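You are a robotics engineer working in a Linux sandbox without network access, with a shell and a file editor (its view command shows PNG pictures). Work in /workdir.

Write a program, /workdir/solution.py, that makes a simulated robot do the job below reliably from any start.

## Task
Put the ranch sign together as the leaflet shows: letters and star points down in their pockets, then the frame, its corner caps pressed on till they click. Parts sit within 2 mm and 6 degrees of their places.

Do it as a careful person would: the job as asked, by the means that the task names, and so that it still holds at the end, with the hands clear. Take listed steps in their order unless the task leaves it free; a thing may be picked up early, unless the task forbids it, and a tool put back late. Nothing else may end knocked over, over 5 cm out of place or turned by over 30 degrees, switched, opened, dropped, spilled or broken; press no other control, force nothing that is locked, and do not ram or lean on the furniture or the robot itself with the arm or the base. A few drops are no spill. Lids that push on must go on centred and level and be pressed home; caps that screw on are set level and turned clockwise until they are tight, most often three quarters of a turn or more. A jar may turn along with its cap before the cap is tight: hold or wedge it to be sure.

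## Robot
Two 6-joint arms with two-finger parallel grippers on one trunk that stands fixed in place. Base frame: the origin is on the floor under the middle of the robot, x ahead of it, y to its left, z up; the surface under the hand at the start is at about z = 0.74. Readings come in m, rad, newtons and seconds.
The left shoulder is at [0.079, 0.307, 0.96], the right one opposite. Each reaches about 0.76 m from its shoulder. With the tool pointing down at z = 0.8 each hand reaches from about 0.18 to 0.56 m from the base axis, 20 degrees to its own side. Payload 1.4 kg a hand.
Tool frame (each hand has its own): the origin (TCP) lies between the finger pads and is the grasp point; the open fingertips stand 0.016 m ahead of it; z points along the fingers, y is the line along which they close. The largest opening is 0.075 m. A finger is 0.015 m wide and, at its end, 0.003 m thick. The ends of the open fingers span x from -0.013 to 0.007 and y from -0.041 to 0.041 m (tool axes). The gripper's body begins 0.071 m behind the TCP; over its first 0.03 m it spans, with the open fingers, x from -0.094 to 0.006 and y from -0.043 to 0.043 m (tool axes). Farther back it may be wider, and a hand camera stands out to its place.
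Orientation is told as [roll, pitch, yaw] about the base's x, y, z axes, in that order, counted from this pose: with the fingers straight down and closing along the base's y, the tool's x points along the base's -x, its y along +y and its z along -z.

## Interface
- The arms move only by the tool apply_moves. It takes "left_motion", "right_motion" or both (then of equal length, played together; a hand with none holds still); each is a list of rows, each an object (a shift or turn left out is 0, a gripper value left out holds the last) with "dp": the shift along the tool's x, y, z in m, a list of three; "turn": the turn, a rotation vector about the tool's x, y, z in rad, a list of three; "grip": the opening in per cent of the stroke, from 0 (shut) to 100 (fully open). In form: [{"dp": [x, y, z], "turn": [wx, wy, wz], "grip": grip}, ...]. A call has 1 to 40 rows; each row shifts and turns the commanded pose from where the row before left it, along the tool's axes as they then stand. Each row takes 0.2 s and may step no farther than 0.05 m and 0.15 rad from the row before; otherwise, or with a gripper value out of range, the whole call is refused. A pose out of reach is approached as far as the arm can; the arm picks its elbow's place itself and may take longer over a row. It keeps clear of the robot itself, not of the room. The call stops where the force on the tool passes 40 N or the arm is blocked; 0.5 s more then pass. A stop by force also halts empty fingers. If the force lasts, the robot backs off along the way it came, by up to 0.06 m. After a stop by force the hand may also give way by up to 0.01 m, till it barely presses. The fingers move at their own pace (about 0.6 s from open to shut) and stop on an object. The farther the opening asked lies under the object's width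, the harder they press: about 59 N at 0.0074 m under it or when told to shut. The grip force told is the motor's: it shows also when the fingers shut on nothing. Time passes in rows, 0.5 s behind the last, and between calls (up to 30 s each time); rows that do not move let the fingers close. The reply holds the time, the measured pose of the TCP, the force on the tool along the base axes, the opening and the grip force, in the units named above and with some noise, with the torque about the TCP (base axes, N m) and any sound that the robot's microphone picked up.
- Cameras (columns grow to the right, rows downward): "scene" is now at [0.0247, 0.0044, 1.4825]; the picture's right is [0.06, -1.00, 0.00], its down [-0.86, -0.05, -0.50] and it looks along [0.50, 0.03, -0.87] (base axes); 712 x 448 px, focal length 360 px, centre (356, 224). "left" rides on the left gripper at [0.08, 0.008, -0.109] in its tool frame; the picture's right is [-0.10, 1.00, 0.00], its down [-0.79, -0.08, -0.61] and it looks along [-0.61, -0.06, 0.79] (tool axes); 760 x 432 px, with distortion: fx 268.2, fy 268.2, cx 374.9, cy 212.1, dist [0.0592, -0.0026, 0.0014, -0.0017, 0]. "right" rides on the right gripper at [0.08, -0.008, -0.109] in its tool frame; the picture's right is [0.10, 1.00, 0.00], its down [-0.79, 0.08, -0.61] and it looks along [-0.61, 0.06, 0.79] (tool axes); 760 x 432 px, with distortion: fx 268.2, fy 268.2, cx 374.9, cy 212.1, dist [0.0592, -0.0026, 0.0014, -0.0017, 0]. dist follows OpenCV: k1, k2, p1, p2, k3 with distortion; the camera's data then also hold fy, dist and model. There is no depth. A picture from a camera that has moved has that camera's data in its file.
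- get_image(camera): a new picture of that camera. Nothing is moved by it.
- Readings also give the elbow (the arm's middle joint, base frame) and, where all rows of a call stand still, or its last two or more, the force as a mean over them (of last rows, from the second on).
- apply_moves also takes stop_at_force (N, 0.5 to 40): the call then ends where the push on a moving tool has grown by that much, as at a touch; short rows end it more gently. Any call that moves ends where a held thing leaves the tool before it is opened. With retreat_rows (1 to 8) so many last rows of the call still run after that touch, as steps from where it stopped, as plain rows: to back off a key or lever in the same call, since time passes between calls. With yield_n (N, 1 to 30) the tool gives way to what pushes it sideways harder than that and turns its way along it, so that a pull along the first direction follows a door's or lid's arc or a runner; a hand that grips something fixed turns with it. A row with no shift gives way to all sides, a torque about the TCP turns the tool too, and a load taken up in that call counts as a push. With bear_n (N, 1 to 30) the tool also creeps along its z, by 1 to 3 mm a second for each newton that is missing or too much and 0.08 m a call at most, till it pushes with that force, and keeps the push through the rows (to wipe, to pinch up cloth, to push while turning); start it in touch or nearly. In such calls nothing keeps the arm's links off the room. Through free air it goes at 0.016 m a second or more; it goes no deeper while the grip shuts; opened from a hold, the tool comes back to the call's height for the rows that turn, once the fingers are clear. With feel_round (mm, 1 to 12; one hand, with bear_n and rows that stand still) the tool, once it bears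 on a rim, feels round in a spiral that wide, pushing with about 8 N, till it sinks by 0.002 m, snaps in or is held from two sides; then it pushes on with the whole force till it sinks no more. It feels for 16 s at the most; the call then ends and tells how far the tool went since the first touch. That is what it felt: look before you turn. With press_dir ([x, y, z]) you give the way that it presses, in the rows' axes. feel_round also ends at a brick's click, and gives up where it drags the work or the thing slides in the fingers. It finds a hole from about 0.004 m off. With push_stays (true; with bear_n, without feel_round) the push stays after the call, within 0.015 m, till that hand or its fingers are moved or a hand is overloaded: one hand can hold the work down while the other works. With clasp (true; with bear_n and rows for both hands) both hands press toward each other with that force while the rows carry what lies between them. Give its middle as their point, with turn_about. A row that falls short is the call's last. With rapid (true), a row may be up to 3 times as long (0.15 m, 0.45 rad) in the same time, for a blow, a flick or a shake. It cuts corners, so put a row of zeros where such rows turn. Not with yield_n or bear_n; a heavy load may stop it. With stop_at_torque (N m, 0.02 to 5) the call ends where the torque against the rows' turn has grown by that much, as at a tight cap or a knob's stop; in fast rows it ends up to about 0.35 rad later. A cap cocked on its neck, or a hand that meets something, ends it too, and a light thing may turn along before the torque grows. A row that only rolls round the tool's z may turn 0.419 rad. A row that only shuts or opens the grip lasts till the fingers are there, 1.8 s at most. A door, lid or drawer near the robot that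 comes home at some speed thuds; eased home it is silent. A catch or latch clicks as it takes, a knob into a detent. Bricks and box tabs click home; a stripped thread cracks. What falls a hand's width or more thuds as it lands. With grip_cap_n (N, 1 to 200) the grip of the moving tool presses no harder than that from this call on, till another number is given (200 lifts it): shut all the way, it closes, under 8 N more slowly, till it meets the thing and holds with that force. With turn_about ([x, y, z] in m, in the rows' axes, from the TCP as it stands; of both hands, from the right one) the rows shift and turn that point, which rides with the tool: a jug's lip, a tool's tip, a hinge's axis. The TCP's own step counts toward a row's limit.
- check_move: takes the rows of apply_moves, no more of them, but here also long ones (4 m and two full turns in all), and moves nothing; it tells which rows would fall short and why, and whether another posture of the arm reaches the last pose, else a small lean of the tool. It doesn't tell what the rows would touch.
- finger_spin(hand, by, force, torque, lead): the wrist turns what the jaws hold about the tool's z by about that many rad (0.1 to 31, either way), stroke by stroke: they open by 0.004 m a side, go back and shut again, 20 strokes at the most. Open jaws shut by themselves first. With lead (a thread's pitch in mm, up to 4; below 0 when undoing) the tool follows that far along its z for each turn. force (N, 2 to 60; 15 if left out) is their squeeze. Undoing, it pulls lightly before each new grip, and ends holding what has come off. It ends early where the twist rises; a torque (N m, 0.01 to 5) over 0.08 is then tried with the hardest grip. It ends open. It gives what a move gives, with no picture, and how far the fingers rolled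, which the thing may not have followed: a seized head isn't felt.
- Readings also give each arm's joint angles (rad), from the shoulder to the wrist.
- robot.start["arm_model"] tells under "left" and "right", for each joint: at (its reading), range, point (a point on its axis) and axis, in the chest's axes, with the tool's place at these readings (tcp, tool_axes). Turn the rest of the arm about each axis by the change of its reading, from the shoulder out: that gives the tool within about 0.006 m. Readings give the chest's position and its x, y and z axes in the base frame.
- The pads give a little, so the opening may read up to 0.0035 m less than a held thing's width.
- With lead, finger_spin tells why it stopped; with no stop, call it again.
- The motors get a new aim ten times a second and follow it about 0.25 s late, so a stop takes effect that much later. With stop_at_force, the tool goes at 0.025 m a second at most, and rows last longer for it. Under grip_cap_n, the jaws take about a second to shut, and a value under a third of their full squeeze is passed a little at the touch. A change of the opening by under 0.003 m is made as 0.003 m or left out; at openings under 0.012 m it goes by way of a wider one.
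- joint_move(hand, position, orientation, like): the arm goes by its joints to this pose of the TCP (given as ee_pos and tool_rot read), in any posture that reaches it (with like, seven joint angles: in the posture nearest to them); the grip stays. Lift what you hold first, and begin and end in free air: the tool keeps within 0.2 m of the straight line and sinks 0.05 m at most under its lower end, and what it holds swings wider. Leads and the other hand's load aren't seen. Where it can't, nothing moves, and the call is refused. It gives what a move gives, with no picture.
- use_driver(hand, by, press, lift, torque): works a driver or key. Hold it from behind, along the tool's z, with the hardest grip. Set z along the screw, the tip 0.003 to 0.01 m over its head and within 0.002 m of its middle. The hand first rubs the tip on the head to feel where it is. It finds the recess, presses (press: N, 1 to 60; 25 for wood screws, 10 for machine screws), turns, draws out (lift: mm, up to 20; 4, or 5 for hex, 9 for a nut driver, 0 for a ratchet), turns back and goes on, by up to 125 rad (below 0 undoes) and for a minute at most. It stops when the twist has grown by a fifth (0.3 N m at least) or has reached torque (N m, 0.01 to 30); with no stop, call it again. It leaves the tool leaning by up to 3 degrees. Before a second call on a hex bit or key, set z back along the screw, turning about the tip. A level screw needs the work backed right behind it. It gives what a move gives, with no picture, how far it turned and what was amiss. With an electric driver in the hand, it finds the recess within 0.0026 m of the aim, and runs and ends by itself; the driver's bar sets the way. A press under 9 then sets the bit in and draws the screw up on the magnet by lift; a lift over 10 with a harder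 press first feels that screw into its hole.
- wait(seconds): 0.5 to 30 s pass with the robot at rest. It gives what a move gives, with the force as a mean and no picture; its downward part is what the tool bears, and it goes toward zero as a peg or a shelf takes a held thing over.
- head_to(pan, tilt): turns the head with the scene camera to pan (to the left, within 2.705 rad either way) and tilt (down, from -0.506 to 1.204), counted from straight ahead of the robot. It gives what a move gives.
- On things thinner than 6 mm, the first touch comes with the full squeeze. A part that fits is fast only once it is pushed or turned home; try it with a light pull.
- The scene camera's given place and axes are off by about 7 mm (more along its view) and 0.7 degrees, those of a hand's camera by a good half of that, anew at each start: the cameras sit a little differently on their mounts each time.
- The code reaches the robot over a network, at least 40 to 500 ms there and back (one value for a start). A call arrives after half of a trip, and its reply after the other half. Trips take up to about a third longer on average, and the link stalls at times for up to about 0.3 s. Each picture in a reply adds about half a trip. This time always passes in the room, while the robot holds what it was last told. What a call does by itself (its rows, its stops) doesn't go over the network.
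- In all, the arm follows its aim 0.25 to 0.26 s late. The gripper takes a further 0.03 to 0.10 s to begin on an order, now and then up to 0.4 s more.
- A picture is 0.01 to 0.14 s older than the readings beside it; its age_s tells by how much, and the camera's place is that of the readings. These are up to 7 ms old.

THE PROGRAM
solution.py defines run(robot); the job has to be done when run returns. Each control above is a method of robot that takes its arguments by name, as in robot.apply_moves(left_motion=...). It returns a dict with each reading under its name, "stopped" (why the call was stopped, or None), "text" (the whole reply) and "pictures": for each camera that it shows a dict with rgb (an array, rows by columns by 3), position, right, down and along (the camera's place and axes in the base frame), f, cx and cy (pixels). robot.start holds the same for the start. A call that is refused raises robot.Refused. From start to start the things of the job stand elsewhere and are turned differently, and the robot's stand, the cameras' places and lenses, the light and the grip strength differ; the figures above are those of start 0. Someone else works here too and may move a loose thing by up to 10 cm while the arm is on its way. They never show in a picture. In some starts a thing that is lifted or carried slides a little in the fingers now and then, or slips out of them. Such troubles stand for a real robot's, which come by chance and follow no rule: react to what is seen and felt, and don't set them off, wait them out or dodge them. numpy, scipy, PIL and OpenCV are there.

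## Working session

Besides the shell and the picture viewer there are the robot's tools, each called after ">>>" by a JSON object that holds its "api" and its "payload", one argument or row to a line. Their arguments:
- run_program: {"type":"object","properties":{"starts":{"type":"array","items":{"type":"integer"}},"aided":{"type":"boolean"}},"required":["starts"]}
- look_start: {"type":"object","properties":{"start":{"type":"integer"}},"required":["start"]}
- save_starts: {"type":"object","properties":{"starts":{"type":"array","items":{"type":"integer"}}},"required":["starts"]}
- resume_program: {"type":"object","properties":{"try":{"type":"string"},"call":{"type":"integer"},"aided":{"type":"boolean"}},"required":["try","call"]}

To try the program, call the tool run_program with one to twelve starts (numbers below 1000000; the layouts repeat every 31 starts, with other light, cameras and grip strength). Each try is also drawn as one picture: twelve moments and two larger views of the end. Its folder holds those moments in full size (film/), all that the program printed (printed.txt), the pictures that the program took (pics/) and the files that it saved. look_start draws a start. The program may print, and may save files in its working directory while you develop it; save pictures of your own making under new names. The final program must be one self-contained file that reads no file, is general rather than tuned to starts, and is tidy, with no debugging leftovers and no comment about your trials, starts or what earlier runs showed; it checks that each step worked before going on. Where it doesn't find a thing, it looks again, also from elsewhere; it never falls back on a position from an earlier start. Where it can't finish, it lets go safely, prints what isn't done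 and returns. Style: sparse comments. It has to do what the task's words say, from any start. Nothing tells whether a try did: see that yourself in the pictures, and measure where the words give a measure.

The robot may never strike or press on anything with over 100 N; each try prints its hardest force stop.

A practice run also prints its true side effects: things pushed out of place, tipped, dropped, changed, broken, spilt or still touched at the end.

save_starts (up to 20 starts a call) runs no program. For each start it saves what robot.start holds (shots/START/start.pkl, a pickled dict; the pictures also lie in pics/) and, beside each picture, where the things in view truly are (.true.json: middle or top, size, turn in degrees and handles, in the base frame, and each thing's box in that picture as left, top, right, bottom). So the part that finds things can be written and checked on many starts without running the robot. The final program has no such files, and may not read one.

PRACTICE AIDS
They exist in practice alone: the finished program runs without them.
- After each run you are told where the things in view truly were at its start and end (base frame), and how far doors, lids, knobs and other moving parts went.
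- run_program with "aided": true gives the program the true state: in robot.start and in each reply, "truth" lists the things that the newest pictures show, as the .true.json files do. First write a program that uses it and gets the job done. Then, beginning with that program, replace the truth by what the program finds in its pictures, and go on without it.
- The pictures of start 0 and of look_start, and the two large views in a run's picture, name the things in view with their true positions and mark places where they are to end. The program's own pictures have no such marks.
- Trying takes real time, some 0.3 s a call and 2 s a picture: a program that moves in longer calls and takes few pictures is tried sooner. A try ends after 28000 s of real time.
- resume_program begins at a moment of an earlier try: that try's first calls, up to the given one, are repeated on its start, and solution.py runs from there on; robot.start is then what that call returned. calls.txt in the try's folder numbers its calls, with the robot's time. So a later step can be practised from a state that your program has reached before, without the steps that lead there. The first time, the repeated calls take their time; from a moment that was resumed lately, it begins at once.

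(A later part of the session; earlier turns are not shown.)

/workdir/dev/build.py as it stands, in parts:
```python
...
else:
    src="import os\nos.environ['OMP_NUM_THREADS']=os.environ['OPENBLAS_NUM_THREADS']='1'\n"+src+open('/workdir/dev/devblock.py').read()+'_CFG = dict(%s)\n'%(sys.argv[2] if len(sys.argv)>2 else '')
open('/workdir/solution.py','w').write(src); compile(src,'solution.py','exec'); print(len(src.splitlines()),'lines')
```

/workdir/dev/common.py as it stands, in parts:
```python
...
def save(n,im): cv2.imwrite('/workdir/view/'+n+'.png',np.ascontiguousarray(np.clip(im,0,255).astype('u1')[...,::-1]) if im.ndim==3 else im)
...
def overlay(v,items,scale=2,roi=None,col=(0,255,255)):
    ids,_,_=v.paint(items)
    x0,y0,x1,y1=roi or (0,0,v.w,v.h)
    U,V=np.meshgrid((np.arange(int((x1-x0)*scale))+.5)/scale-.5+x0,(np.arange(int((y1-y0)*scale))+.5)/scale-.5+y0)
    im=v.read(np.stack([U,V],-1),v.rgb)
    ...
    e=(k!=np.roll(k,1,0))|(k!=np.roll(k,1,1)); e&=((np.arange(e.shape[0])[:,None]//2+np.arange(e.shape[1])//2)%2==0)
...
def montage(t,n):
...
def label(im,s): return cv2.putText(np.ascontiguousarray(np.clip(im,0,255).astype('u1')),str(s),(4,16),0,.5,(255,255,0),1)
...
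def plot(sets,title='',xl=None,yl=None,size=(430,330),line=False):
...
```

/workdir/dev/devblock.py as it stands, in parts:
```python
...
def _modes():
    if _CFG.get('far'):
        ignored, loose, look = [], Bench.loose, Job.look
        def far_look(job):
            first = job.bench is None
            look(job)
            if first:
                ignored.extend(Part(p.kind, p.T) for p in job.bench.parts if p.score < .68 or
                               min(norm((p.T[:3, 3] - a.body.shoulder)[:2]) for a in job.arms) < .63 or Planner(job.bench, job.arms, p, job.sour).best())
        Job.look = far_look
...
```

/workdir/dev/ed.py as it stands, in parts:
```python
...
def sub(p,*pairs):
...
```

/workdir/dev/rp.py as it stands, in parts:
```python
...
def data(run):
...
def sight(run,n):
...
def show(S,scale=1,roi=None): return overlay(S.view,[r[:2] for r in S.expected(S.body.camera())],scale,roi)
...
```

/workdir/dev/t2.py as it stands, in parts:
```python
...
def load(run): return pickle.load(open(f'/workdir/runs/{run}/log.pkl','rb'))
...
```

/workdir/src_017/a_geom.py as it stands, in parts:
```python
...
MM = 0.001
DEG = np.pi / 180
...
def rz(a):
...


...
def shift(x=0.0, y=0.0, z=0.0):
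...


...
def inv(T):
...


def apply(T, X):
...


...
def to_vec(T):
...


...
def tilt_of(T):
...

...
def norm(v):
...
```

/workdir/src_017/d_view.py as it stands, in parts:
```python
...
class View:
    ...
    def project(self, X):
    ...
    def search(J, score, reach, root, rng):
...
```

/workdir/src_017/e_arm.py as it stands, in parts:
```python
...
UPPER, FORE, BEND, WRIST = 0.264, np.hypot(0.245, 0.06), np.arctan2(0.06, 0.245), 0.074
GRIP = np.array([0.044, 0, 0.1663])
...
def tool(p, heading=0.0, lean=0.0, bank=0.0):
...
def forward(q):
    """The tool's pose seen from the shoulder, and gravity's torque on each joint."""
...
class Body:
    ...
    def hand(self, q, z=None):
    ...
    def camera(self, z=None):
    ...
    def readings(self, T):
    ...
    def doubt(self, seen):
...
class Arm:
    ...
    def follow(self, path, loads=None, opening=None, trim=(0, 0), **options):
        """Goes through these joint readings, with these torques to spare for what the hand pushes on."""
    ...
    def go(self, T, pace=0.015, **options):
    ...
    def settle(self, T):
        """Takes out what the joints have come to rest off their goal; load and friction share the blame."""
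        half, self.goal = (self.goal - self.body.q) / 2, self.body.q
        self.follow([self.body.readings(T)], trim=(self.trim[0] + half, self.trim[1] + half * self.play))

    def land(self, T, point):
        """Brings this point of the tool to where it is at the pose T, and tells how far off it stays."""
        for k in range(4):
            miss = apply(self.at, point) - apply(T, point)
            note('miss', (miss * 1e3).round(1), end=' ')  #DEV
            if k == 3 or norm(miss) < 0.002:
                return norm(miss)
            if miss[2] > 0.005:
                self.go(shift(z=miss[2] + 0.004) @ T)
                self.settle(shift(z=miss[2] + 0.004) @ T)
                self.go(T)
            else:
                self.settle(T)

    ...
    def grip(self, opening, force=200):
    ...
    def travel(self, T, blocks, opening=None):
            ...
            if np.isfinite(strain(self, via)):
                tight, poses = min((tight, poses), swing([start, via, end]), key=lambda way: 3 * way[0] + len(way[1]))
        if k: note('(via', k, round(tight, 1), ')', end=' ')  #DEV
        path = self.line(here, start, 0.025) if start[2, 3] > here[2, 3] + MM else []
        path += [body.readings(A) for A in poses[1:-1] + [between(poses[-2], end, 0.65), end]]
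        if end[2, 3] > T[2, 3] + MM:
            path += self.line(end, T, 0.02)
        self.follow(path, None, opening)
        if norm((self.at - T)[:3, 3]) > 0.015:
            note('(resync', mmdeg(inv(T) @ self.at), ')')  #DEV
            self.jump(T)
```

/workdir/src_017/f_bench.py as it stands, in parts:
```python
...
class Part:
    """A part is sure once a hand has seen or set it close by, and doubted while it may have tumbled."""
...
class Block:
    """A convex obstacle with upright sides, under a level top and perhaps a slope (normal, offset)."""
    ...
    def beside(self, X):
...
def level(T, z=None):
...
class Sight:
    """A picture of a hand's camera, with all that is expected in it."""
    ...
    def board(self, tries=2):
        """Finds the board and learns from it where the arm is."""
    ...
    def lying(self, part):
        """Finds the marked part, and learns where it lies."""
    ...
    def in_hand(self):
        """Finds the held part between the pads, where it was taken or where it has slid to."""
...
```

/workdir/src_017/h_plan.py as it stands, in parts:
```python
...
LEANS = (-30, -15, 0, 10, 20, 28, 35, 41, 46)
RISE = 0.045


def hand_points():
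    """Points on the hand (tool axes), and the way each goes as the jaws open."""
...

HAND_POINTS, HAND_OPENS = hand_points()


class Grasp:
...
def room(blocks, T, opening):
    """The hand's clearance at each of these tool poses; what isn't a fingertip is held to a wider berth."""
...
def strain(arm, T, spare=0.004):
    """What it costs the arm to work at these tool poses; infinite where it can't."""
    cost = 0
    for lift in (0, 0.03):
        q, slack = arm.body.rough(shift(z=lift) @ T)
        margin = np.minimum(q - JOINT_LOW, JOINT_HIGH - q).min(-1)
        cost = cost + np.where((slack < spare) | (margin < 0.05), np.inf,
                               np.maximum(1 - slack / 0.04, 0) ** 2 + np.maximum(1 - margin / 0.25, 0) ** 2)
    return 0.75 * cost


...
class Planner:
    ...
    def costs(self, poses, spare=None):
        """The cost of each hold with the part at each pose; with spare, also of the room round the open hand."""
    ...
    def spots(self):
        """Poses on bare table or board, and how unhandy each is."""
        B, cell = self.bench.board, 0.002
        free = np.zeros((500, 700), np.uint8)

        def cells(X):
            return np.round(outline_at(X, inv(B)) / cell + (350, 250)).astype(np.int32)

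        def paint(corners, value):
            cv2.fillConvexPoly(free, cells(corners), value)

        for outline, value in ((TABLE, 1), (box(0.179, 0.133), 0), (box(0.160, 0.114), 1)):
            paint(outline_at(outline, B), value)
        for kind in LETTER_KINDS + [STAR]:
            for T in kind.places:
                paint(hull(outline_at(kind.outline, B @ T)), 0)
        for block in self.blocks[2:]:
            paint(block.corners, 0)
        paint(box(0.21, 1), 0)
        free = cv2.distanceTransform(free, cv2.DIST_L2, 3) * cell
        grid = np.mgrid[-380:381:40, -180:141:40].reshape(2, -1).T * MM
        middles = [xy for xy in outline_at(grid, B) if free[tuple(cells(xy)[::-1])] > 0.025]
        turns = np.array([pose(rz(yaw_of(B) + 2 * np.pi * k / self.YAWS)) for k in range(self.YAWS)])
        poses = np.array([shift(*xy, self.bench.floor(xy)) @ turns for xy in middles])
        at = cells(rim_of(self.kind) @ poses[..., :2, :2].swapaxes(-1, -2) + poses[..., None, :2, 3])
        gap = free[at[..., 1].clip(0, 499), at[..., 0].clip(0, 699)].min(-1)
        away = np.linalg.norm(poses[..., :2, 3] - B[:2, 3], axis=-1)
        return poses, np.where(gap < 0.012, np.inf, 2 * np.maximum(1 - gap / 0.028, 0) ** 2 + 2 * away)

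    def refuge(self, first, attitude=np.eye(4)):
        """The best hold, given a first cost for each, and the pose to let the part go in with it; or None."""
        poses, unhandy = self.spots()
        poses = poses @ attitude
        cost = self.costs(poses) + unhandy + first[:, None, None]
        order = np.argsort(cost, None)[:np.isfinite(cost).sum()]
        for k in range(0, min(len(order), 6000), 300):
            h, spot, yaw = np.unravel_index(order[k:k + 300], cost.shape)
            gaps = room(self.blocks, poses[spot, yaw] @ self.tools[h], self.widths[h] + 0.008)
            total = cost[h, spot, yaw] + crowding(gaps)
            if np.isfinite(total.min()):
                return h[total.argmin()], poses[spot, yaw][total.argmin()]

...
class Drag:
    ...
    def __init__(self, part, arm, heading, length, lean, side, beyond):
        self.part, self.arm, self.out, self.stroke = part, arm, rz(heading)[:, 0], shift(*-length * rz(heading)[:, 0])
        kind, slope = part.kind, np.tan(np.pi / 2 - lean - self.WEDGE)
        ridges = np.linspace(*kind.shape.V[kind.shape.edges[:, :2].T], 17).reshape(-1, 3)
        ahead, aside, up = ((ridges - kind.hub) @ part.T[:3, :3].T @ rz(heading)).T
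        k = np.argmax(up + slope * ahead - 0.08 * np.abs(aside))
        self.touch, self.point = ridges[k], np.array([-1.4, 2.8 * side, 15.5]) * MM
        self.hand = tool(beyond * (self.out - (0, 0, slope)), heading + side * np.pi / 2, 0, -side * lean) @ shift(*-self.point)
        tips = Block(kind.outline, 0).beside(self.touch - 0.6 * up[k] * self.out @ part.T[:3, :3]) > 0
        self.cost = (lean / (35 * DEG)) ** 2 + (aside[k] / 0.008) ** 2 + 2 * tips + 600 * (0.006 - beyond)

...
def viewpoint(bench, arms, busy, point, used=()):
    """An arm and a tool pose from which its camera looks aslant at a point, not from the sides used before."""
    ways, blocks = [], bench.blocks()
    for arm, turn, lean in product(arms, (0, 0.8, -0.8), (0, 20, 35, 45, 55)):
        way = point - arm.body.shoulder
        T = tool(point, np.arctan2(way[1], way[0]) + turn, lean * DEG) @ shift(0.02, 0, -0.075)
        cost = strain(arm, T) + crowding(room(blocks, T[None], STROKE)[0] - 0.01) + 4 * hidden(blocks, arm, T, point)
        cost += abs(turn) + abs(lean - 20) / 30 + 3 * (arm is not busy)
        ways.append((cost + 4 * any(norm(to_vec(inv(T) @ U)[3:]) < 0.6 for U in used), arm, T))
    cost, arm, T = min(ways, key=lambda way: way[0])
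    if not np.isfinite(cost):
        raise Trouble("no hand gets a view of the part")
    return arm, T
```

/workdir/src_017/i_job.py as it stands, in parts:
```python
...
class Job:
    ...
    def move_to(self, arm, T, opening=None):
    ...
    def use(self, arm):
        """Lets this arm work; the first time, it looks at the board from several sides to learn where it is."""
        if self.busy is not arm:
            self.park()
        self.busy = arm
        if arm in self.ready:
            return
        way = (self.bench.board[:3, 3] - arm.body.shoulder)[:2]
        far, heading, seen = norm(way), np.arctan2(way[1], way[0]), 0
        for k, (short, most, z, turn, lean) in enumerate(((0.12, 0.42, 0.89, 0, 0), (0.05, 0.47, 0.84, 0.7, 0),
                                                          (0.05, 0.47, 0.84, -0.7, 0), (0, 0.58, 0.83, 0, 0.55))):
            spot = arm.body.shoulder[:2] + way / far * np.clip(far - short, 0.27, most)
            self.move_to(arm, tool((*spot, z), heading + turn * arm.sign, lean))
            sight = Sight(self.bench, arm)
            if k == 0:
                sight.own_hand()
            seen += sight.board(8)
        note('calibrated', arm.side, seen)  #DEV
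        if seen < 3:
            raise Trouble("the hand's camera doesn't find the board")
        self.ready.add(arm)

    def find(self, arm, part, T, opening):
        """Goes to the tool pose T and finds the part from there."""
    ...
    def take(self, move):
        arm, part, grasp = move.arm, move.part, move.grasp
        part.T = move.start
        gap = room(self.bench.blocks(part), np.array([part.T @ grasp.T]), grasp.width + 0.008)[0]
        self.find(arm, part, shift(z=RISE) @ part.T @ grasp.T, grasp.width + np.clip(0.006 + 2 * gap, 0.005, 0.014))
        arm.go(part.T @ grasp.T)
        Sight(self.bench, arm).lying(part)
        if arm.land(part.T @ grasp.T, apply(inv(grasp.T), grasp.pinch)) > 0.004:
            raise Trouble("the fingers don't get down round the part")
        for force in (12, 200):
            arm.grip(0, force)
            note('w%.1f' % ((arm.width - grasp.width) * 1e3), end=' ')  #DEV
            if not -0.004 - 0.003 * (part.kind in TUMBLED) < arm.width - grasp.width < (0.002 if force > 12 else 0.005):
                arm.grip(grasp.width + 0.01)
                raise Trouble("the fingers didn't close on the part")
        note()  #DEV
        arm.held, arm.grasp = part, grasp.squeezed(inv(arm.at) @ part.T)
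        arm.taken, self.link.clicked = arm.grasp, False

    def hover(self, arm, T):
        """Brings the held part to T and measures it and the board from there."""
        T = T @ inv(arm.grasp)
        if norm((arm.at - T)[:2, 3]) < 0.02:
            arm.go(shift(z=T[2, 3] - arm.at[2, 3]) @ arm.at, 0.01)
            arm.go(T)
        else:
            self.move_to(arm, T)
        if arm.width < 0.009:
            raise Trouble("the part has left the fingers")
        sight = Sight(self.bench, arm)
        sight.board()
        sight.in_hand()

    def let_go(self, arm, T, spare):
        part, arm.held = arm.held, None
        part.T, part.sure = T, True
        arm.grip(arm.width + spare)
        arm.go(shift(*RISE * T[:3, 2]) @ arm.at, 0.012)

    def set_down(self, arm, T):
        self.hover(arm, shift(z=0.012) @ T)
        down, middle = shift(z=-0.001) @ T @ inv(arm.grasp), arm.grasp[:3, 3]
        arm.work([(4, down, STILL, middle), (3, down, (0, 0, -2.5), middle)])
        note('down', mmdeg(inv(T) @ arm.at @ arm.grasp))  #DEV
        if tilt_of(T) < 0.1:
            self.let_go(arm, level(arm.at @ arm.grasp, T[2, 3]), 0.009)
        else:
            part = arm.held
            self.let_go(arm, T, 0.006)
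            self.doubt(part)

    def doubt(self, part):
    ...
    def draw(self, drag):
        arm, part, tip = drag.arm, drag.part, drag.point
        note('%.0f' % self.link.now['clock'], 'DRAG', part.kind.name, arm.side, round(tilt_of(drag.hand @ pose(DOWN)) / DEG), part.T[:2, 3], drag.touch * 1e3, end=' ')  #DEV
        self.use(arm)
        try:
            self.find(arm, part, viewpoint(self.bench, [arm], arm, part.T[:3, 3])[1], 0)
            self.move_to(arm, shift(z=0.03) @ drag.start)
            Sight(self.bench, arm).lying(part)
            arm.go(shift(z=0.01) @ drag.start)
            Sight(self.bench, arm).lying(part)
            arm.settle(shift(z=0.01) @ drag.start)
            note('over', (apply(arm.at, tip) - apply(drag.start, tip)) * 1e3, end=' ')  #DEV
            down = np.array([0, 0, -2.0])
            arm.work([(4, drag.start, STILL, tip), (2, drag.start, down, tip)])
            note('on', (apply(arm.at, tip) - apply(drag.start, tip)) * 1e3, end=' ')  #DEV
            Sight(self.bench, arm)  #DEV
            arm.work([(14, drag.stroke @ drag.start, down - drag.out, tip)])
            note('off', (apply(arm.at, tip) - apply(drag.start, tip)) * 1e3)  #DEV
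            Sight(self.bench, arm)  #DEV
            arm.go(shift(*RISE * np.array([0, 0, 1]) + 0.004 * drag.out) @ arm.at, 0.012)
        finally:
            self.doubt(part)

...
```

```bash
cd /workdir/dev; cat > q5.py <<'E'
from common import *
import re
D=pickle.load(open('/workdir/runs/018_start0/cm.pkl','rb'))
sh=np.array([.06,-.3,.96]); ok=[];bad=[]
def pts(q):
    a,s,e,w,v,r=q; el=np.array([.02+UPPER*np.sin(s),0,UPPER*np.cos(s)]); wr=el+FORE*np.array([np.sin(s+e-BEND),0,np.cos(s+e-BEND)])
    T=forward(q)[0]; T[:3,3]+=sh
    H=apply(T,HAND_POINTS+HAND_OPENS*.075)
    low=H[H[:,2]<.91]
    return np.r_[rz(a)@wr+sh,apply(T,-GRIP),low[:,0].min(),T[:3,3],H[:,0].min()]
for qs,r in D:
    m=re.search(r'short: row (\d+)',r['text'])
    if not m: ok.append(pts(qs[-1]))
    else:
        k=int(m.group(1)); bad.append(pts(qs[k-1])); 
        if k>1: ok.append(pts(qs[k-2]))
ok=np.array(ok);bad=np.array(bad)
sel=bad[:,6]>.2
t=[plot([(ok[:,i],ok[:,j]),(bad[sel,i],bad[sel,j]),(bad[~sel,i],bad[~sel,j])],n,size=(520,420)) for i,j,n in ((0,1,'wrist x y'),(0,2,'wrist x z'),(3,5,'hub x z'),(6,0,'handminx wrist x'),(6,3,'handminx hub x'),(3,4,'hub xy'))]
save('a',montage(t,3))
E
python q5.py
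```

```text
(no output)
```

View /workdir/view/a.png

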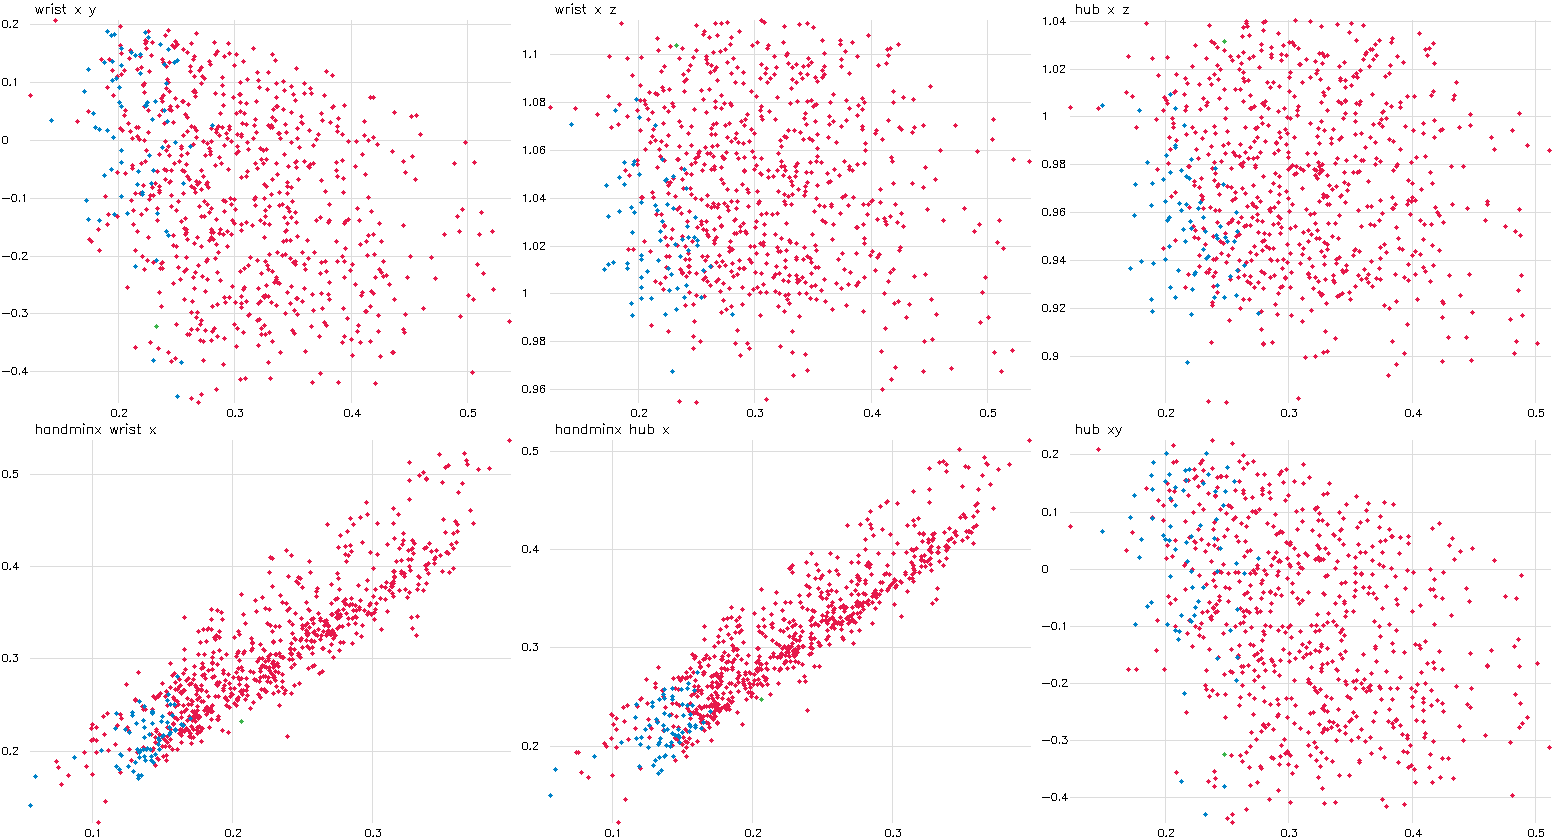

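```bash
cd /workdir/dev; cat > q6.py <<'E'
from common import *
from rp import data
import re
for run in sorted(glob.glob('/workdir/runs/017_*')):
    run=run.split('/')[-1]; R=data(run)['rests']
    for side in ('left','right'):
        E=np.array([np.r_[(forward(r[6])[0]-forward(r[2])[0])[:3,3]*1e3,norm(to_vec(inv(forward(r[6])[0])@forward(r[2])[0])[3:])/DEG] for r in R if r[0]==side and r[1]>3 and not np.abs(r[4]).any() and not np.abs(r[5]).any()])
        if len(E): print(run,side,len(E),'mean',E.mean(0).round(1),'pos pct',np.percentile(np.linalg.norm(E[:,:3],axis=1),[50,80,95,100]).round(1),'ang',np.percentile(E[:,3],[50,95,100]).round(1))
M=[]
for f in sorted(glob.glob('/workdir/runs/015_*/out.txt')):
    for l in open(f):
        m=re.findall(r'miss \[([^\]]*)\]',l)
        if m: M.append([np.array(x.split(),float) for x in m])
F=np.array([m[0] for m in M]); print(len(F),F.mean(0),F.std(0),np.percentile(np.linalg.norm(F,axis=1),[50,80,90,95,99]))
for m in M:
    if len(m)>2: print([x.tolist() for x in m])
E
python q6.py
```

```text
017_start33 left 10 mean [0.1 0.2 0.2 0.5] pos pct [1.3 2.  2.6 3. ] ang [0.4 0.9 0.9]
017_start33 right 28 mean [ 0.1 -0.2 -0.4  0.4] pos pct [1.6 2.7 4.  5. ] ang [0.4 0.6 0.7]
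017_start38 left 56 mean [ 0.3 -0.3  0.1  0.3] pos pct [1.5 2.1 2.8 4.8] ang [0.3 0.5 0.6]
017_start38 right 14 mean [ 0.3 -0.1  0.5  0.4] pos pct [1.2 1.9 2.2 2.3] ang [0.4 0.6 0.6]
017_start42 left 10 mean [-0.2 -0.4 -0.3  0.2] pos pct [1.4 2.  2.5 2.8] ang [0.2 0.4 0.5]
017_start42 right 23 mean [-0.5 -0.8 -1.9  0.7] pos pct [ 1.8  3.6 10.8 41.8] ang [0.4 3.8 4.9]
017_start48 left 9 mean [ 0.   0.4 -0.3  0.3] pos pct [1.6 2.  2.3 2.4] ang [0.3 0.6 0.7]
017_start48 right 143 mean [ 0.2  0.4 -0.4  0.4] pos pct [ 1.7  2.6  4.6 31.6] ang [0.4 0.8 1. ]
017_start49 left 20 mean [ 0.  -0.3 -0.1  0.4] pos pct [1.5 2.  3.4 5.2] ang [0.3 0.7 0.8]
017_start49 right 48 mean [-0.5 -0.9 -1.4  0.5] pos pct [ 2.4  3.3 10.2 12.7] ang [0.4 0.9 1.6]
017_start50 right 5 mean [-0.2  0.4 -0.2  0.3] pos pct [2.1 2.3 2.4 2.4] ang [0.3 0.4 0.4]
155 [-0.4348  0.1477  0.0013] [1.2949 1.0734 3.4907] [1.8055 2.7702 3.3012 3.9829 4.879 ]
```

```bash
cd /workdir/dev; python - <<'E'
from rp import *
t=[]
for n in (168,170,178,180,198,200):
    S=sight('017_start49',n); S.board()
    p=[p for p in S.bench.parts if p.kind.whole is CAP and abs(p.T[0,3]-.497)<.02][0]
    u,v=S.view.project(apply(inv(S.body.camera())@p.T,[[0,0,.008]]))[0].astype(int)
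    roi=(u-45,v-45,u+45,v+45)
    t+= [label(overlay(S.view,[],3,roi)*1.6,n),label(show(S,3,roi)*1.6,n)]
save('a',montage(t,6))
E
cat ../src/d_view.py
```

```text
# ---------------------------------------------------------------- pictures

FINE = 4
HALF = 3
NEAR = 0.012
VIVID = np.float32(2 * np.eye(3) - 1 / 3)


def clip_near(P):
    out = []
    for a, b in zip(P, np.roll(P, -1, 0)):
        if a[2] >= NEAR:
            out.append(a)
        if (a[2] >= NEAR) != (b[2] >= NEAR):
            out.append(a + (b - a) * (NEAR - a[2]) / (b[2] - a[2]))
    return np.array(out)


class Fit:
    """A fitted pose, with its covariance, the share of its edges that were seen, and their number."""

    def __init__(self, T, cov=None, share=0.0, count=0):
        self.T, self.cov, self.share, self.count = T, cov, share, count


class View:
    """A picture in which shapes are fitted by their edges. Poses are in the camera's frame."""

    def __init__(self, pic):
        self.rgb = np.asarray(pic["rgb"], np.float32)
        self.soft = cv2.GaussianBlur(self.rgb, (0, 0), 0.6) @ VIVID
        self.h, self.w = self.rgb.shape[:2]
        self.f, self.c = pic["f"], np.array([pic["cx"], pic["cy"]])
        self.dist = np.array(pic.get("dist", np.zeros(5)), float)
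        self.told = tidy(pose(np.array([pic["right"], pic["down"], pic["along"]]).T, pic["position"]))
        self.even = self.read(np.stack(np.meshgrid(np.arange(self.w), np.arange(self.h)), -1), self.rgb)

    def project(self, X):
        return X[..., :2] / np.maximum(X[..., 2:], 1e-4) * self.f + self.c

    def distort(self, uv):
        x, y = np.moveaxis((uv - self.c) / self.f, -1, 0)
        k1, k2, p1, p2, k3 = self.dist
        r = np.minimum(x * x + y * y, 9)
        g = 1 + r * (k1 + r * (k2 + r * k3))
        return np.stack([x * g + 2 * p1 * x * y + p2 * (r + 2 * x * x),
                         y * g + p1 * (r + 2 * y * y) + 2 * p2 * x * y], -1) * self.f + self.c

    def read(self, uv, image=None):
        raw = self.distort(uv).astype(np.float32)
        return cv2.remap(self.soft if image is None else image, raw, None, cv2.INTER_CUBIC,
                         borderMode=cv2.BORDER_REPLICATE)

    def inside(self, uv, edge=2):
        raw = self.distort(uv)
        return ((raw >= edge) & (raw <= (self.w - 1 - edge, self.h - 1 - edge))).all(-1)

    def paint(self, items):
        """Face numbers, FINE times finer than the picture; later items cover earlier ones."""
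        ids = np.zeros((self.h * FINE, self.w * FINE), np.uint16)
        firsts, colours, first = [], [np.array([[140.0, 135, 128]])], 1
        for shape, T in items:
            X, eye = apply(T, shape.V), inv(T)[:3, 3]
            uv = self.project(X)
            fine = np.round(((uv + 0.5) * FINE - 0.5).clip(-1e5, 1e5) * 16).astype(np.int32)
            away = shape.centres - eye
            front = (away * shape.normals).sum(1) < 0
            for f in np.lexsort((-(away ** 2).sum(1), shape.layers)):
                if not front[f]:
                    continue
                loops = []
                for loop in shape.faces[f][0]:
                    if X[loop, 2].min() >= NEAR:
                        loops.append(fine[loop])
                    elif X[loop, 2].max() > NEAR:
                        cut = self.project(clip_near(X[loop]))
                        loops.append(np.round(((cut + 0.5) * FINE - 0.5) * 16).astype(np.int32))
                if loops:
                    cv2.fillPoly(ids, loops, int(first + f), cv2.LINE_8, 4)
            firsts.append(first)
            colours.append(shape.colours)
            first += len(shape.faces)
        return ids, firsts + [first], np.vstack(colours)

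    def tint(self, ids, colours, uv, trust):
        """The faces' colours as this picture shows them round the points uv."""
        small, near = ids[FINE // 2::FINE, FINE // 2::FINE], np.zeros((self.h, self.w), np.uint8)
        near[uv[:, 1].astype(int).clip(0, self.h - 1), uv[:, 0].astype(int).clip(0, self.w - 1)] = 1
        cross = cv2.getStructuringElement(cv2.MORPH_CROSS, (3, 3))
        pure = (cv2.erode(small, cross) == cv2.dilate(small, cross)) & (cv2.dilate(near, np.ones((15, 15))) > 0)
        k, seen = small[pure], self.even[pure]
        n = np.bincount(k, minlength=len(colours))[:, None]
        total = np.stack([np.bincount(k, seen[:, c], len(colours)) for c in range(3)], 1)
        colours = colours + trust * (total - n * colours) / (n + 12)
        if n[0] > 50:
            colours[0] = np.median(seen[k == 0], 0)
        return colours

    def edge_points(self, shape, T, gap):
        eye = inv(T)[:3, 3]
        front = ((shape.centres - eye) * shape.normals).sum(1) < 0
        a, b, f, g = shape.edges.T
        live = np.flatnonzero(np.where(shape.soft, front[f] != front[g], front[f] | front[g]))
        A, B = shape.V[a[live]], shape.V[b[live]]
        depth = np.maximum(apply(T, (A + B) / 2)[:, 2], 0.1)
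        n = np.maximum(np.linalg.norm(B - A, axis=1) * self.f / depth / gap, 1).astype(int)
        e = np.repeat(np.arange(len(live)), n)
        s = (np.arange(n.sum()) - np.repeat(np.cumsum(n) - n, n) + 0.5) / n[e]
        return live[e], A[e] + (B - A)[e] * s[:, None], (B - A)[e]

    def measure(self, items, moving, reach, gap, trust):
        """Slides the painted profile of each edge point across the picture and scores each shift."""
        ids, firsts, colours = self.paint(items)
        rows = []
        for k in moving:
            shape, T = items[k]
            edge, P, along = self.edge_points(shape, T, gap)
            rows.append(np.c_[apply(T, P), along @ T[:3, :3].T, shape.edges[edge, 2:] + firsts[k]])
        rows = np.vstack(rows)
        rows = rows[(rows[:, 2] > 0.03) & self.inside(self.project(rows[:, :3]), 5)]
        if len(rows) < 6:
            return None
        X = rows[:, :3]
        uv = self.project(X)
        colours = self.tint(ids, colours, uv, trust) @ VIVID
        t = self.project(X + 0.01 * rows[:, 3:6]) - uv
        t /= np.linalg.norm(t, axis=1, keepdims=True) + 1e-12
        n = t[:, ::-1] * (1, -1)

        def grid(across):
            return (uv[:, None, None] + n[:, None, None] * across[:, None, None]
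                    + t[:, None, None] * np.array([-1.0, 0, 1])[:, None])

        across = np.arange(-(HALF + 1) * 4, (HALF + 1) * 4 + 1) / 4
        fine = np.round((grid(across) + 0.5) * FINE - 0.5).astype(int)
        faces = ids[fine[..., 1].clip(0, self.h * FINE - 1), fine[..., 0].clip(0, self.w * FINE - 1)]
        middle = faces[:, np.abs(across) <= 0.5, 1]
        keep = ((middle == rows[:, 6:7]) | (middle == rows[:, 7:8])).any(1)
        model, m = colours[faces].mean(2), len(across) // 2
        model[:, m - 1], model[:, m + 1] = model[:, m - 2], model[:, m + 2]
        model[:, m] = (model[:, m - 2] + model[:, m + 2]) / 2
        model = 4 * gaussian_filter1d(model, 4 * 0.95, axis=1, order=1, mode="nearest")[:, 4:-4:2]
        taper = np.cos(np.linspace(-1.2, 1.2, model.shape[1]))[:, None] ** 2
        power = (model ** 2 * taper).sum((1, 2))
        keep &= power > 40
        if keep.sum() < 6:
            return None
        X, uv, n, t, model, power = (v[keep] for v in (X, uv, n, t, model, power))
        spots = grid(np.arange(-(reach + HALF) * 2 - 1, (reach + HALF) * 2 + 2) / 2)
        seen = self.read(spots.reshape(len(X), -1, 2)).reshape(len(X), -1, 3, 3).mean(2)
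        seen = np.lib.stride_tricks.sliding_window_view(seen[:, 2:] - seen[:, :-2], model.shape[1], axis=1)
        dot = np.einsum("jdck,jkc->jd", seen, (model * taper).astype(np.float32))
        own = np.einsum("jdck,jdck,k->jd", seen, seen, taper[:, 0].astype(np.float32))
        score = dot / np.sqrt(power[:, None] * (own + 0.04 * power[:, None] + 25))
        return X, n, score.clip(0, 1) ** 2, dot / np.sqrt(power[:, None])

    def slopes(self, X, n, frame):
        """How far each edge point moves across its edge as the frame shifts and turns."""
        z = X[:, 2:]
        g = np.c_[n, -(n * X[:, :2]).sum(1, keepdims=True) / z] * self.f / z
        g = g @ frame[:3, :3]
        return np.c_[g, np.cross(apply(inv(frame), X), g)]

    @staticmethod
    def peaks(score, strength, expect, width):
        reach = (score.shape[1] - 1) / 4
        at = np.arange(score.shape[1]) / 2 - reach
        top = np.zeros(score.shape, bool)
        top[:, 1:-1] = (strength[:, 1:-1] >= strength[:, :-2]) & (strength[:, 1:-1] > strength[:, 2:])
        k = (top * score * np.exp(-0.5 * ((at - expect[:, None]) / width) ** 2)).argmax(1).clip(1, len(at) - 2)
        j = np.arange(len(k))
        a, b, c = strength[j, k - 1], strength[j, k], strength[j, k + 1]
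        off = at[k] + (0.25 * (a - c) / np.minimum(a - 2 * b + c, -1e-6)).clip(-0.5, 0.5)
        return off, score[j, k] * top[j, k], b

    def fit(self, items, moving, frame, sigma, reaches=(6, 3, 2), gap=4.0):
        """Moves the items numbered in moving, which ride on frame, onto their edges in the picture."""
        items, total, rng, frame = list(items), np.zeros(6), np.random.default_rng(0), tidy(frame)
        info = np.diag(1 / sigma ** 2) if sigma.ndim == 1 else np.linalg.inv(sigma)
        root, start, result = np.linalg.cholesky(np.linalg.inv(info)), frame, Fit(frame)
        for turn, reach in enumerate(reaches):
            found = self.measure(items, moving, reach, gap * (1 + (reach > 8)), 1 if turn and reach <= 3 else 0.3)
            if found is None:
                return Fit(frame)
            X, n, score, strength = found
            J, step = self.slopes(X, n, frame), np.zeros(6)
            if reach > 4:
                step = self.search(J, score, reach, root * (1 if turn == 0 else 0.4), rng)
            for width in (2.0, 1.2, 0.8, 0.6):
                off, quality, contrast = self.peaks(score, strength, J @ step, 1.5 * width)
                miss = off - J @ step
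                w = quality ** 2 / (0.16 + (4 / np.maximum(contrast, 1)) ** 2) / (1 + (miss / width) ** 2) ** 2 / 2
                H = J.T * w @ J + info
                step = np.linalg.solve(H, J.T * w @ off - info @ total)
            move = frame @ to_pose(step) @ inv(frame)
            frame = tidy(move @ frame)
            total = to_vec(inv(start) @ frame)
            for k in moving:
                items[k] = (items[k][0], move @ items[k][1])
            good = (quality > 0.45) & (np.abs(off - J @ step) < 0.8)
            result = Fit(frame, np.linalg.inv(H), float(good.mean()), int(good.sum()))
        return result

    @staticmethod
    def search(J, score, reach, root, rng):
        rows, best, size = np.arange(len(J))[:, None], np.zeros((6, 1)), 1.0
        back = np.linalg.inv(root)
        weight = np.sqrt((J @ np.linalg.inv(J.T @ J + back.T @ back) * J).sum(1))
        weight /= weight.sum() + 1e-12
        scale = min(1.0, 0.6 * reach / np.median(np.linalg.norm(J @ root, axis=1)))
        for blur, count in ((reach / 5, 1500), (reach / 8, 600), (reach / 14, 400), (0.6, 300)):
            field = gaussian_filter1d(maximum_filter1d(score ** 2, 1 + 2 * int(blur), 1), 2 * max(blur, 0.6), 1)
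            field = np.pad(field, ((0, 0), (1, 1)))
            tries = np.c_[best, best[:, rng.integers(best.shape[1], size=count)]
                          + scale * size * root @ rng.standard_normal((6, count))]
            k = np.round(2 * (J @ tries + reach) + 1).astype(int).clip(0, field.shape[1] - 1)
            value = weight @ field[rows, k] - 0.003 * ((back @ tries) ** 2).sum(0)
            best, size = tries[:, np.argsort(-value)[:8]], size * 0.45
        return best[:, 0]
```

View /workdir/view/a.png

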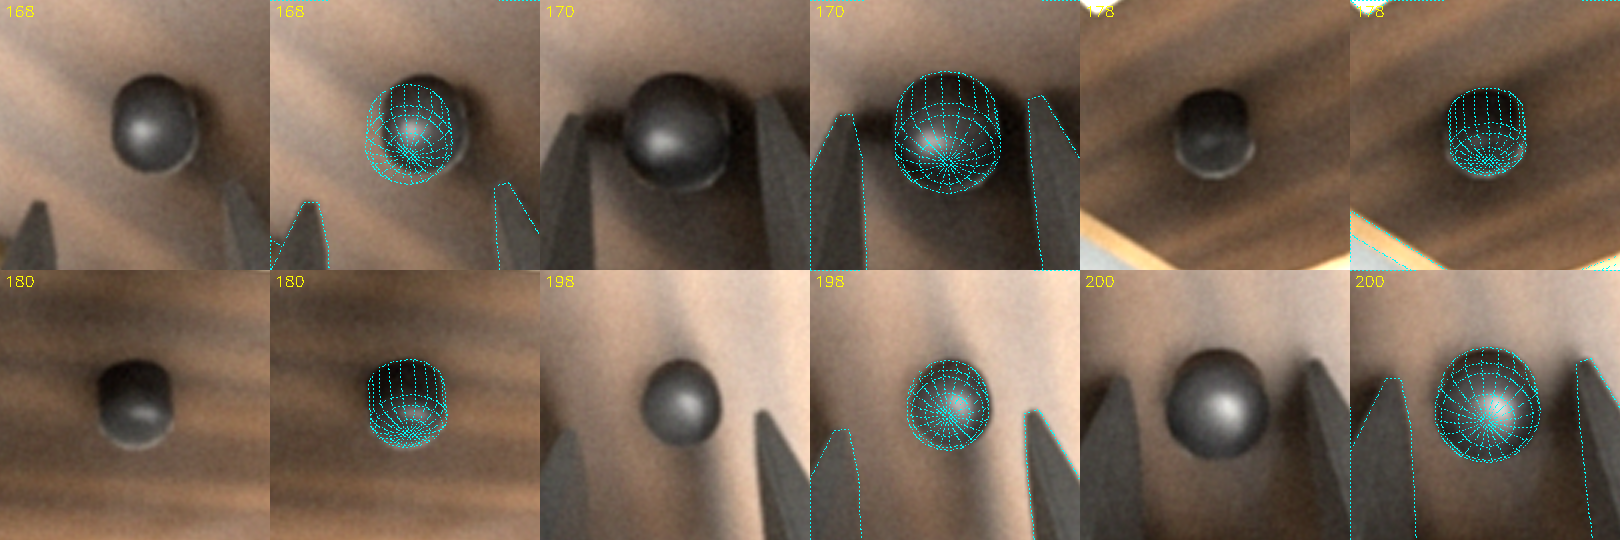

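```bash
cd /workdir/dev; cat > e1.py <<'E'
from ed import *
sub('e_arm.py',
('''        half, self.goal = (self.goal - self.body.q) / 2, self.body.q
        self.follow([self.body.readings(T)], trim=(self.trim[0] + half, self.trim[1] + half * self.play))
''','''        half, self.goal = (self.goal - self.body.q) / 2, self.body.q
        path = [self.body.readings(shift(z=z) @ T) for z in (0.006, 0.007, 0.004, 0.0015, 0)]
        self.follow(path, trim=(self.trim[0] + half, self.trim[1] + half * self.play))
'''),
('''"""Takes out what the joints have come to rest off their goal; load and friction share the blame."""''',
 '''"""Comes down to T once more, allowing for where the joints came to rest; load and friction share the blame."""'''),
('''        for k in range(4):
            miss = apply(self.at, point) - apply(T, point)''','''        for k in range(4):
            miss = apply(self.at, point) - apply(T, point)'''),
('''if k == 3 or norm(miss) < 0.002:''','''if k == 3 or norm(miss) < 0.0024 + 0.0005 * k:'''),
('''                self.go(shift(z=miss[2] + 0.004) @ T)
                self.settle(shift(z=miss[2] + 0.004) @ T)
                self.go(T)
''','''                self.go(shift(z=miss[2] + 0.008) @ T)
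                self.go(T, 0.006)
'''),
('''        if norm((self.at - T)[:3, 3]) > 0.015:''','''        off = to_vec(inv(T) @ self.at)
        if norm(off[:3]) > 0.008 or norm(off[3:]) > 0.03:'''),
)
sub('h_plan.py',
('''    cost = 0
    for lift in (0, 0.03):''','''    behind = (T[..., 0, :3] @ BULK.T).min(-1) + T[..., 0, 3]
    cost = np.maximum((0.21 - behind) / 0.018, 0) ** 2
    for lift in (0, 0.03):'''),
('''HAND_POINTS, HAND_OPENS = hand_points()
''','''HAND_POINTS, HAND_OPENS = hand_points()
BULK = np.array([(x, way * y, -125) for x, y in ((98, 24), (6, 50), (-94, 50)) for way in (-1, 1)]) * MM
'''),
('''        return poses, np.where(gap < 0.012, np.inf, 2 * np.maximum(1 - gap / 0.028, 0) ** 2 + 2 * away)''',
 '''        murky = (self.kind.whole is CAP) & (poses[..., 2, 3] > TABLE_Z)
        return poses, np.where(gap < 0.012, np.inf, 2 * np.maximum(1 - gap / 0.028, 0) ** 2 + 2 * away + 3 * murky)'''),
('''        poses = poses @ attitude
        cost = self.costs(poses) + unhandy + first[:, None, None]''','''        far = np.min([np.linalg.norm((poses[..., :3, 3] - arm.body.shoulder)[..., :2], axis=-1) for arm in self.arms], 0)
        poses = poses @ attitude
        cost = self.costs(poses) + unhandy + 30 * np.maximum(np.abs(far - 0.38) - 0.06, 0) + first[:, None, None]'''),
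('''            gaps = room(self.blocks, poses[spot, yaw] @ self.tools[h], self.widths[h] + 0.008)
''','''            T = poses[spot, yaw] @ self.tools[h]
            clear = T.copy()
            clear[:, :2, 3] += WITHDRAWAL * poses[spot, yaw][:, :2, 2]
            gaps = np.minimum(*(room(self.blocks, U, self.widths[h] + 0.008) for U in (T, clear)))
'''),
('RISE = 0.045\n','RISE, WITHDRAWAL = 0.045, 0.036\n'),
('''        tips = Block(kind.outline, 0).beside(self.touch - 0.6 * up[k] * self.out @ part.T[:3, :3]) > 0
        self.cost = (lean / (35 * DEG)) ** 2 + (aside[k] / 0.008) ** 2 + 2 * tips + 600 * (0.006 - beyond)''',
'''        bearing = self.touch - np.outer((0.4, 0.5, 0.6, 0.75), up[k] * self.out @ part.T[:3, :3])
        tips = (Block(kind.outline, 0).beside(bearing) > 0).sum()
        self.cost = (lean / (35 * DEG)) ** 2 + (aside[k] / 0.008) ** 2 + 2 * tips + 600 * (0.006 - beyond)'''),
('''    for arm, turn, lean in product(arms, (0, 0.8, -0.8), (0, 20, 35, 45, 55)):''','''    for arm, turn, lean, back in product(arms, (0, 0.8, -0.8), (0, 20, 35, 45, 55), (0.075, 0.125)):'''),
('''@ shift(0.02, 0, -0.075)''','''@ shift(0.02, 0, -back)'''),
('''        cost += abs(turn) + abs(lean - 20) / 30 + 3 * (arm is not busy)''','''        cost += abs(turn) + abs(lean - 20) / 30 + 25 * back + 3 * (arm is not busy)'''),
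)
sub('i_job.py',
('''            self.move_to(arm, tool((*spot, z), heading + turn * arm.sign, lean))
''','''            poses = np.array([tool((*spot, z), heading + turn * arm.sign, lean + more) for more in (0, 0.15, 0.3, 0.45)])
            self.move_to(arm, poses[np.argmin(strain(arm, poses, 0.012) + np.arange(4))])
'''),
('''        if arm.land(part.T @ grasp.T, apply(inv(grasp.T), grasp.pinch)) > 0.004:''','''        if arm.land(part.T @ grasp.T, apply(inv(grasp.T), grasp.pinch)) > 0.005:'''),
('''        sight.board()
        sight.in_hand()
''','''        sight.board()
        if arm.held.kind not in TUMBLED:
            sight.in_hand()
'''),
('''        arm.grip(arm.width + spare)
        arm.go(shift(*RISE * T[:3, 2]) @ arm.at, 0.012)
''','''        arm.grip(arm.width + spare)
        if tilt_of(T) > 0.1:
            self.doubt(part)
            arm.go(shift(*WITHDRAWAL * T[:2, 2]) @ arm.body.hand(arm.goal), 0.004)
        arm.go(shift(z=RISE) @ arm.at, 0.012)
'''),
('''        if tilt_of(T) < 0.1:
            self.let_go(arm, level(arm.at @ arm.grasp, T[2, 3]), 0.009)
        else:
            part = arm.held
            self.let_go(arm, T, 0.006)
            self.doubt(part)
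''','''        self.let_go(arm, level(arm.at @ arm.grasp, T[2, 3]) if tilt_of(T) < 0.1 else T, 0.009)
'''),
('''            self.find(arm, part, viewpoint(self.bench, [arm], arm, part.T[:3, 3])[1], 0)
            self.move_to(arm, shift(z=0.03) @ drag.start)
            Sight(self.bench, arm).lying(part)
            arm.go(shift(z=0.01) @ drag.start)
            Sight(self.bench, arm).lying(part)
            arm.settle(shift(z=0.01) @ drag.start)
''','''            self.find(arm, part, shift(z=0.035) @ drag.start, 0)
            arm.go(shift(z=0.01) @ drag.start)
            Sight(self.bench, arm).lying(part)
'''),
)
E
cat ed.py; python e1.py && python p1.py surveys.pkl | cut -c1-330
```

```text
def path(p): return p if p.startswith('/') else '/workdir/src/'+p+('' if p.endswith('.py') else '.py')
def sub(p,*pairs):
    p=path(p); s=open(p).read()
    for a,b in pairs:
        if s.count(a)!=1: print('!!! MISS',p,s.count(a),a[:90]); continue
        s=s.replace(a,b)
    open(p,'w').write(s)
def cut(p,a,b,new):
    p=path(p); s=open(p).read(); i=s.index(a); j=s.index(b,i+1) if b else len(s)
    open(p,'w').write(s[:i]+new+s[j:])
0 25 3s  R:R0L0 A:R10L0 N:R28 C:L0 H:R10 st:R20L0 st:L20 st:R0L0 st:R41L10 ~st r0.657 r40/26 st:R41L20 sh:L0 sh:L10 lo:L0 lo:L10b3 ca:L41(6) ca:R0 ca:R35 ca:R0L-15
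4 19 2s  R:R-15 A:R0 N:R0 C:R41R0 H:R-15 st:R0 st:R20 st:R-30L0 st:R10 st:R20 sh:L-15 sh:L0 lo:L-15 lo:L-15 ca:R0 ca:R0 ca:R-15
11 25 3s  R:R0L0 A:R28L0 N:R28 C:L0 H:R10 st:L0 st:R0L20 st:R28L20 st:R0L10 ~st r0.741 r63/6 ~st r0.692 r51/18 st:R46L20 sh:L0 sh:L10 lo:L10 lo:L20b3 ca:R0 ca:L0 ca:R35 ca:R0L-15
12 18 1s  R:R20 A:R0 N:R0 C:R0 H:R-15 st:R10 st:L20 st:R-30L10 st:R10 st:R20 sh:R0 sh:L0 lo:L-15 lo:L0 ca:R0 ca:R35 ca:R0
17 24 3s  R:R0L0 A:L28 N:L10 C:L0 H:R20 st:L10 st:L10 st:R0L10 st:R0L10 ~st r0.734 r63/3 ~st r0.690 r47/21 st:R46L10 sh:L0 sh:L10 lo:L0 lo:L0b5 ca:R35 ca:R35L0 ca:R0L20 ca:R41
19 21 5s  R:R35 A:L0 N:R41R10 C:R0 H:R0 st:R28 st:R28 st:R35 ~st r0.739 r59/10 ~st r0.693 r47/19 ~st r0.645 r40/46 ~st r0.596 r29/55 st:R-15L28 sh:L0 sh:L20R0 lo:L0 lo:L28b5 ca:R0 ca:R20 ca:R28 ~ca r0.689 r47/21 ca:R41L28
2 20 3s  R:R28 A:R10 N:R10 C:R0 H:R0 st:L0 st:L10 st:R35 st:R20 ~st r0.712 r51/10 ~st r0.664 r40/19 ~st r0.615 r29/32 st:R41L10 sh:L-15 sh:L10 lo:L0 lo:L10 ca:R0 ca:R0 ca:R28 ca:R0L0
26 23 2s  R:R20L-15 A:R28 N:R28 C:L0 H:R10 st:L0 st:L20 st:R0L10 st:R0L10 ~st r0.699 r59/41 st:R46L20 sh:L0 sh:L10 lo:L0 lo:L10b3 ca:R0 ca:L28 ca:R46 ca:R46L-15
6 22 3s  N:R10 C:R0 H:R0 ~R r0.710 r56/11 ~R r0.660 r47/38 R:R35 ~A r0.663 r40/19 A:R46R10 st:R28 st:R28 st:R28 st:R0L28 st:R28 sh:L0 sh:L0R0 lo:L0 lo:L28b5 ca:R35 ca:R0 ca:R41 ca:R0L20
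7 25 4s  R:R20L0 A:R20L0 N:L10 C:L10 ~H r0.646 r40/22 H:R35 st:R35L28 st:L35 st:L41 st:R0L28 ~st r0.728 r63/5 st:R46(9)L41 sh:L10 sh:L20 lo:L0 ~lo r0.699 l51/22 ~lo r0.654 l40/33 ~lo r0.610 l40/27 lo:L20(7)b17 ca:R0 ca:R0L0 ca:R41 ca:R28L35
18 24 3s  R:R0L0 A:L10 N:R35 C:L0 ~H r0.686 r56/23 H:R46L0 st:R20L0 st:L10 st:R0L0 st:R0L10 st:R0L10 sh:L0 sh:L0 lo:L0 lo:L10b3 ca:R35 ca:L-15 ca:L28 ~ca r0.713 r56/23 ca:R46
29 24 2s  N:R28 C:R20 H:R10 ~R r0.700 r56/22 R:R46L0 st:R10L0 st:L20 st:R28L20 st:R10L20 st:R20L20 sh:L0 sh:L10 lo:L0 lo:L10b5 ca:R0 ca:R28 ca:R0L0 ca:R0L20
3 21 3s  R:R20 A:R0 N:R0 C:R20 H:R0 st:R-15 st:R20 st:R0 st:R20R20 ~st r0.658 r40/33 ~st r0.610 r29/46 st:R41R20 sh:L-15 sh:L20b-3 lo:L0 lo:L10 ca:R0 ca:R0 ca:R20 ca:R0L0
24 21 2s  R:R10 A:R0 N:R0 C:R-30 H:R-15 st:R-15 st:R10 st:R10 st:R20L10 st:R0R10 sh:L-15 sh:L10b-3 lo:L-15 lo:L0 ca:R20 ca:R0 ca:R20 ca:R28L0
28 19 1s  A:R0 N:R35 C:R0 H:R0 st:R28 st:R20 st:R35 st:R0 st:R20R20 sh:L0 sh:L20 lo:L0 lo:L10 ca:R0 ca:R0 ca:R0 ca:R28L0
13 19 2s  R:R-30 A:R0 N:R0 C:R0R0 H:R0 st:R-30 st:R20 st:R0 st:R20 st:R20L10 sh:L0 sh:L0 lo:L0 lo:L0 ca:R0 ca:R0 ca:R20
```

```bash
cd /workdir/dev; cat > e2.py <<'E'
from ed import *
sub('e_arm.py',('''                self.go(shift(z=miss[2] + 0.008) @ T)
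                self.go(T, 0.006)
''','''                above = shift(z=miss[2] + 0.004) @ T
                self.go(above)
                self.settle(above)
                self.go(T, trim=self.trim)
'''))
sub('/workdir/dev/devblock.py',("    if _CFG.get('far'):","    if _CFG.get('far') or _CFG.get('only'):"),
('''            if first:
''','''            if first and _CFG.get('only'):
                for p in job.bench.parts:
                    if min(norm(p.T[:2, 3] - xy) for xy in _CFG['only']) > .03: ignored.append(Part(p.kind, p.T))
                    else: p.doubted = True
            elif first:
'''))
E
python e2.py; python build.py dev "only=[(0.557,-0.1)]"; sed -n 72,78p /workdir/runs/017_start48/calls.txt
```

```text
2173 lines
72 148.2 s apply_moves
73 150.2 s apply_moves
74 150.4 s get_image
75 154.1 s apply_moves
76 154.3 s get_image
77 156.3 s apply_moves
78 160.9 s apply_moves
```

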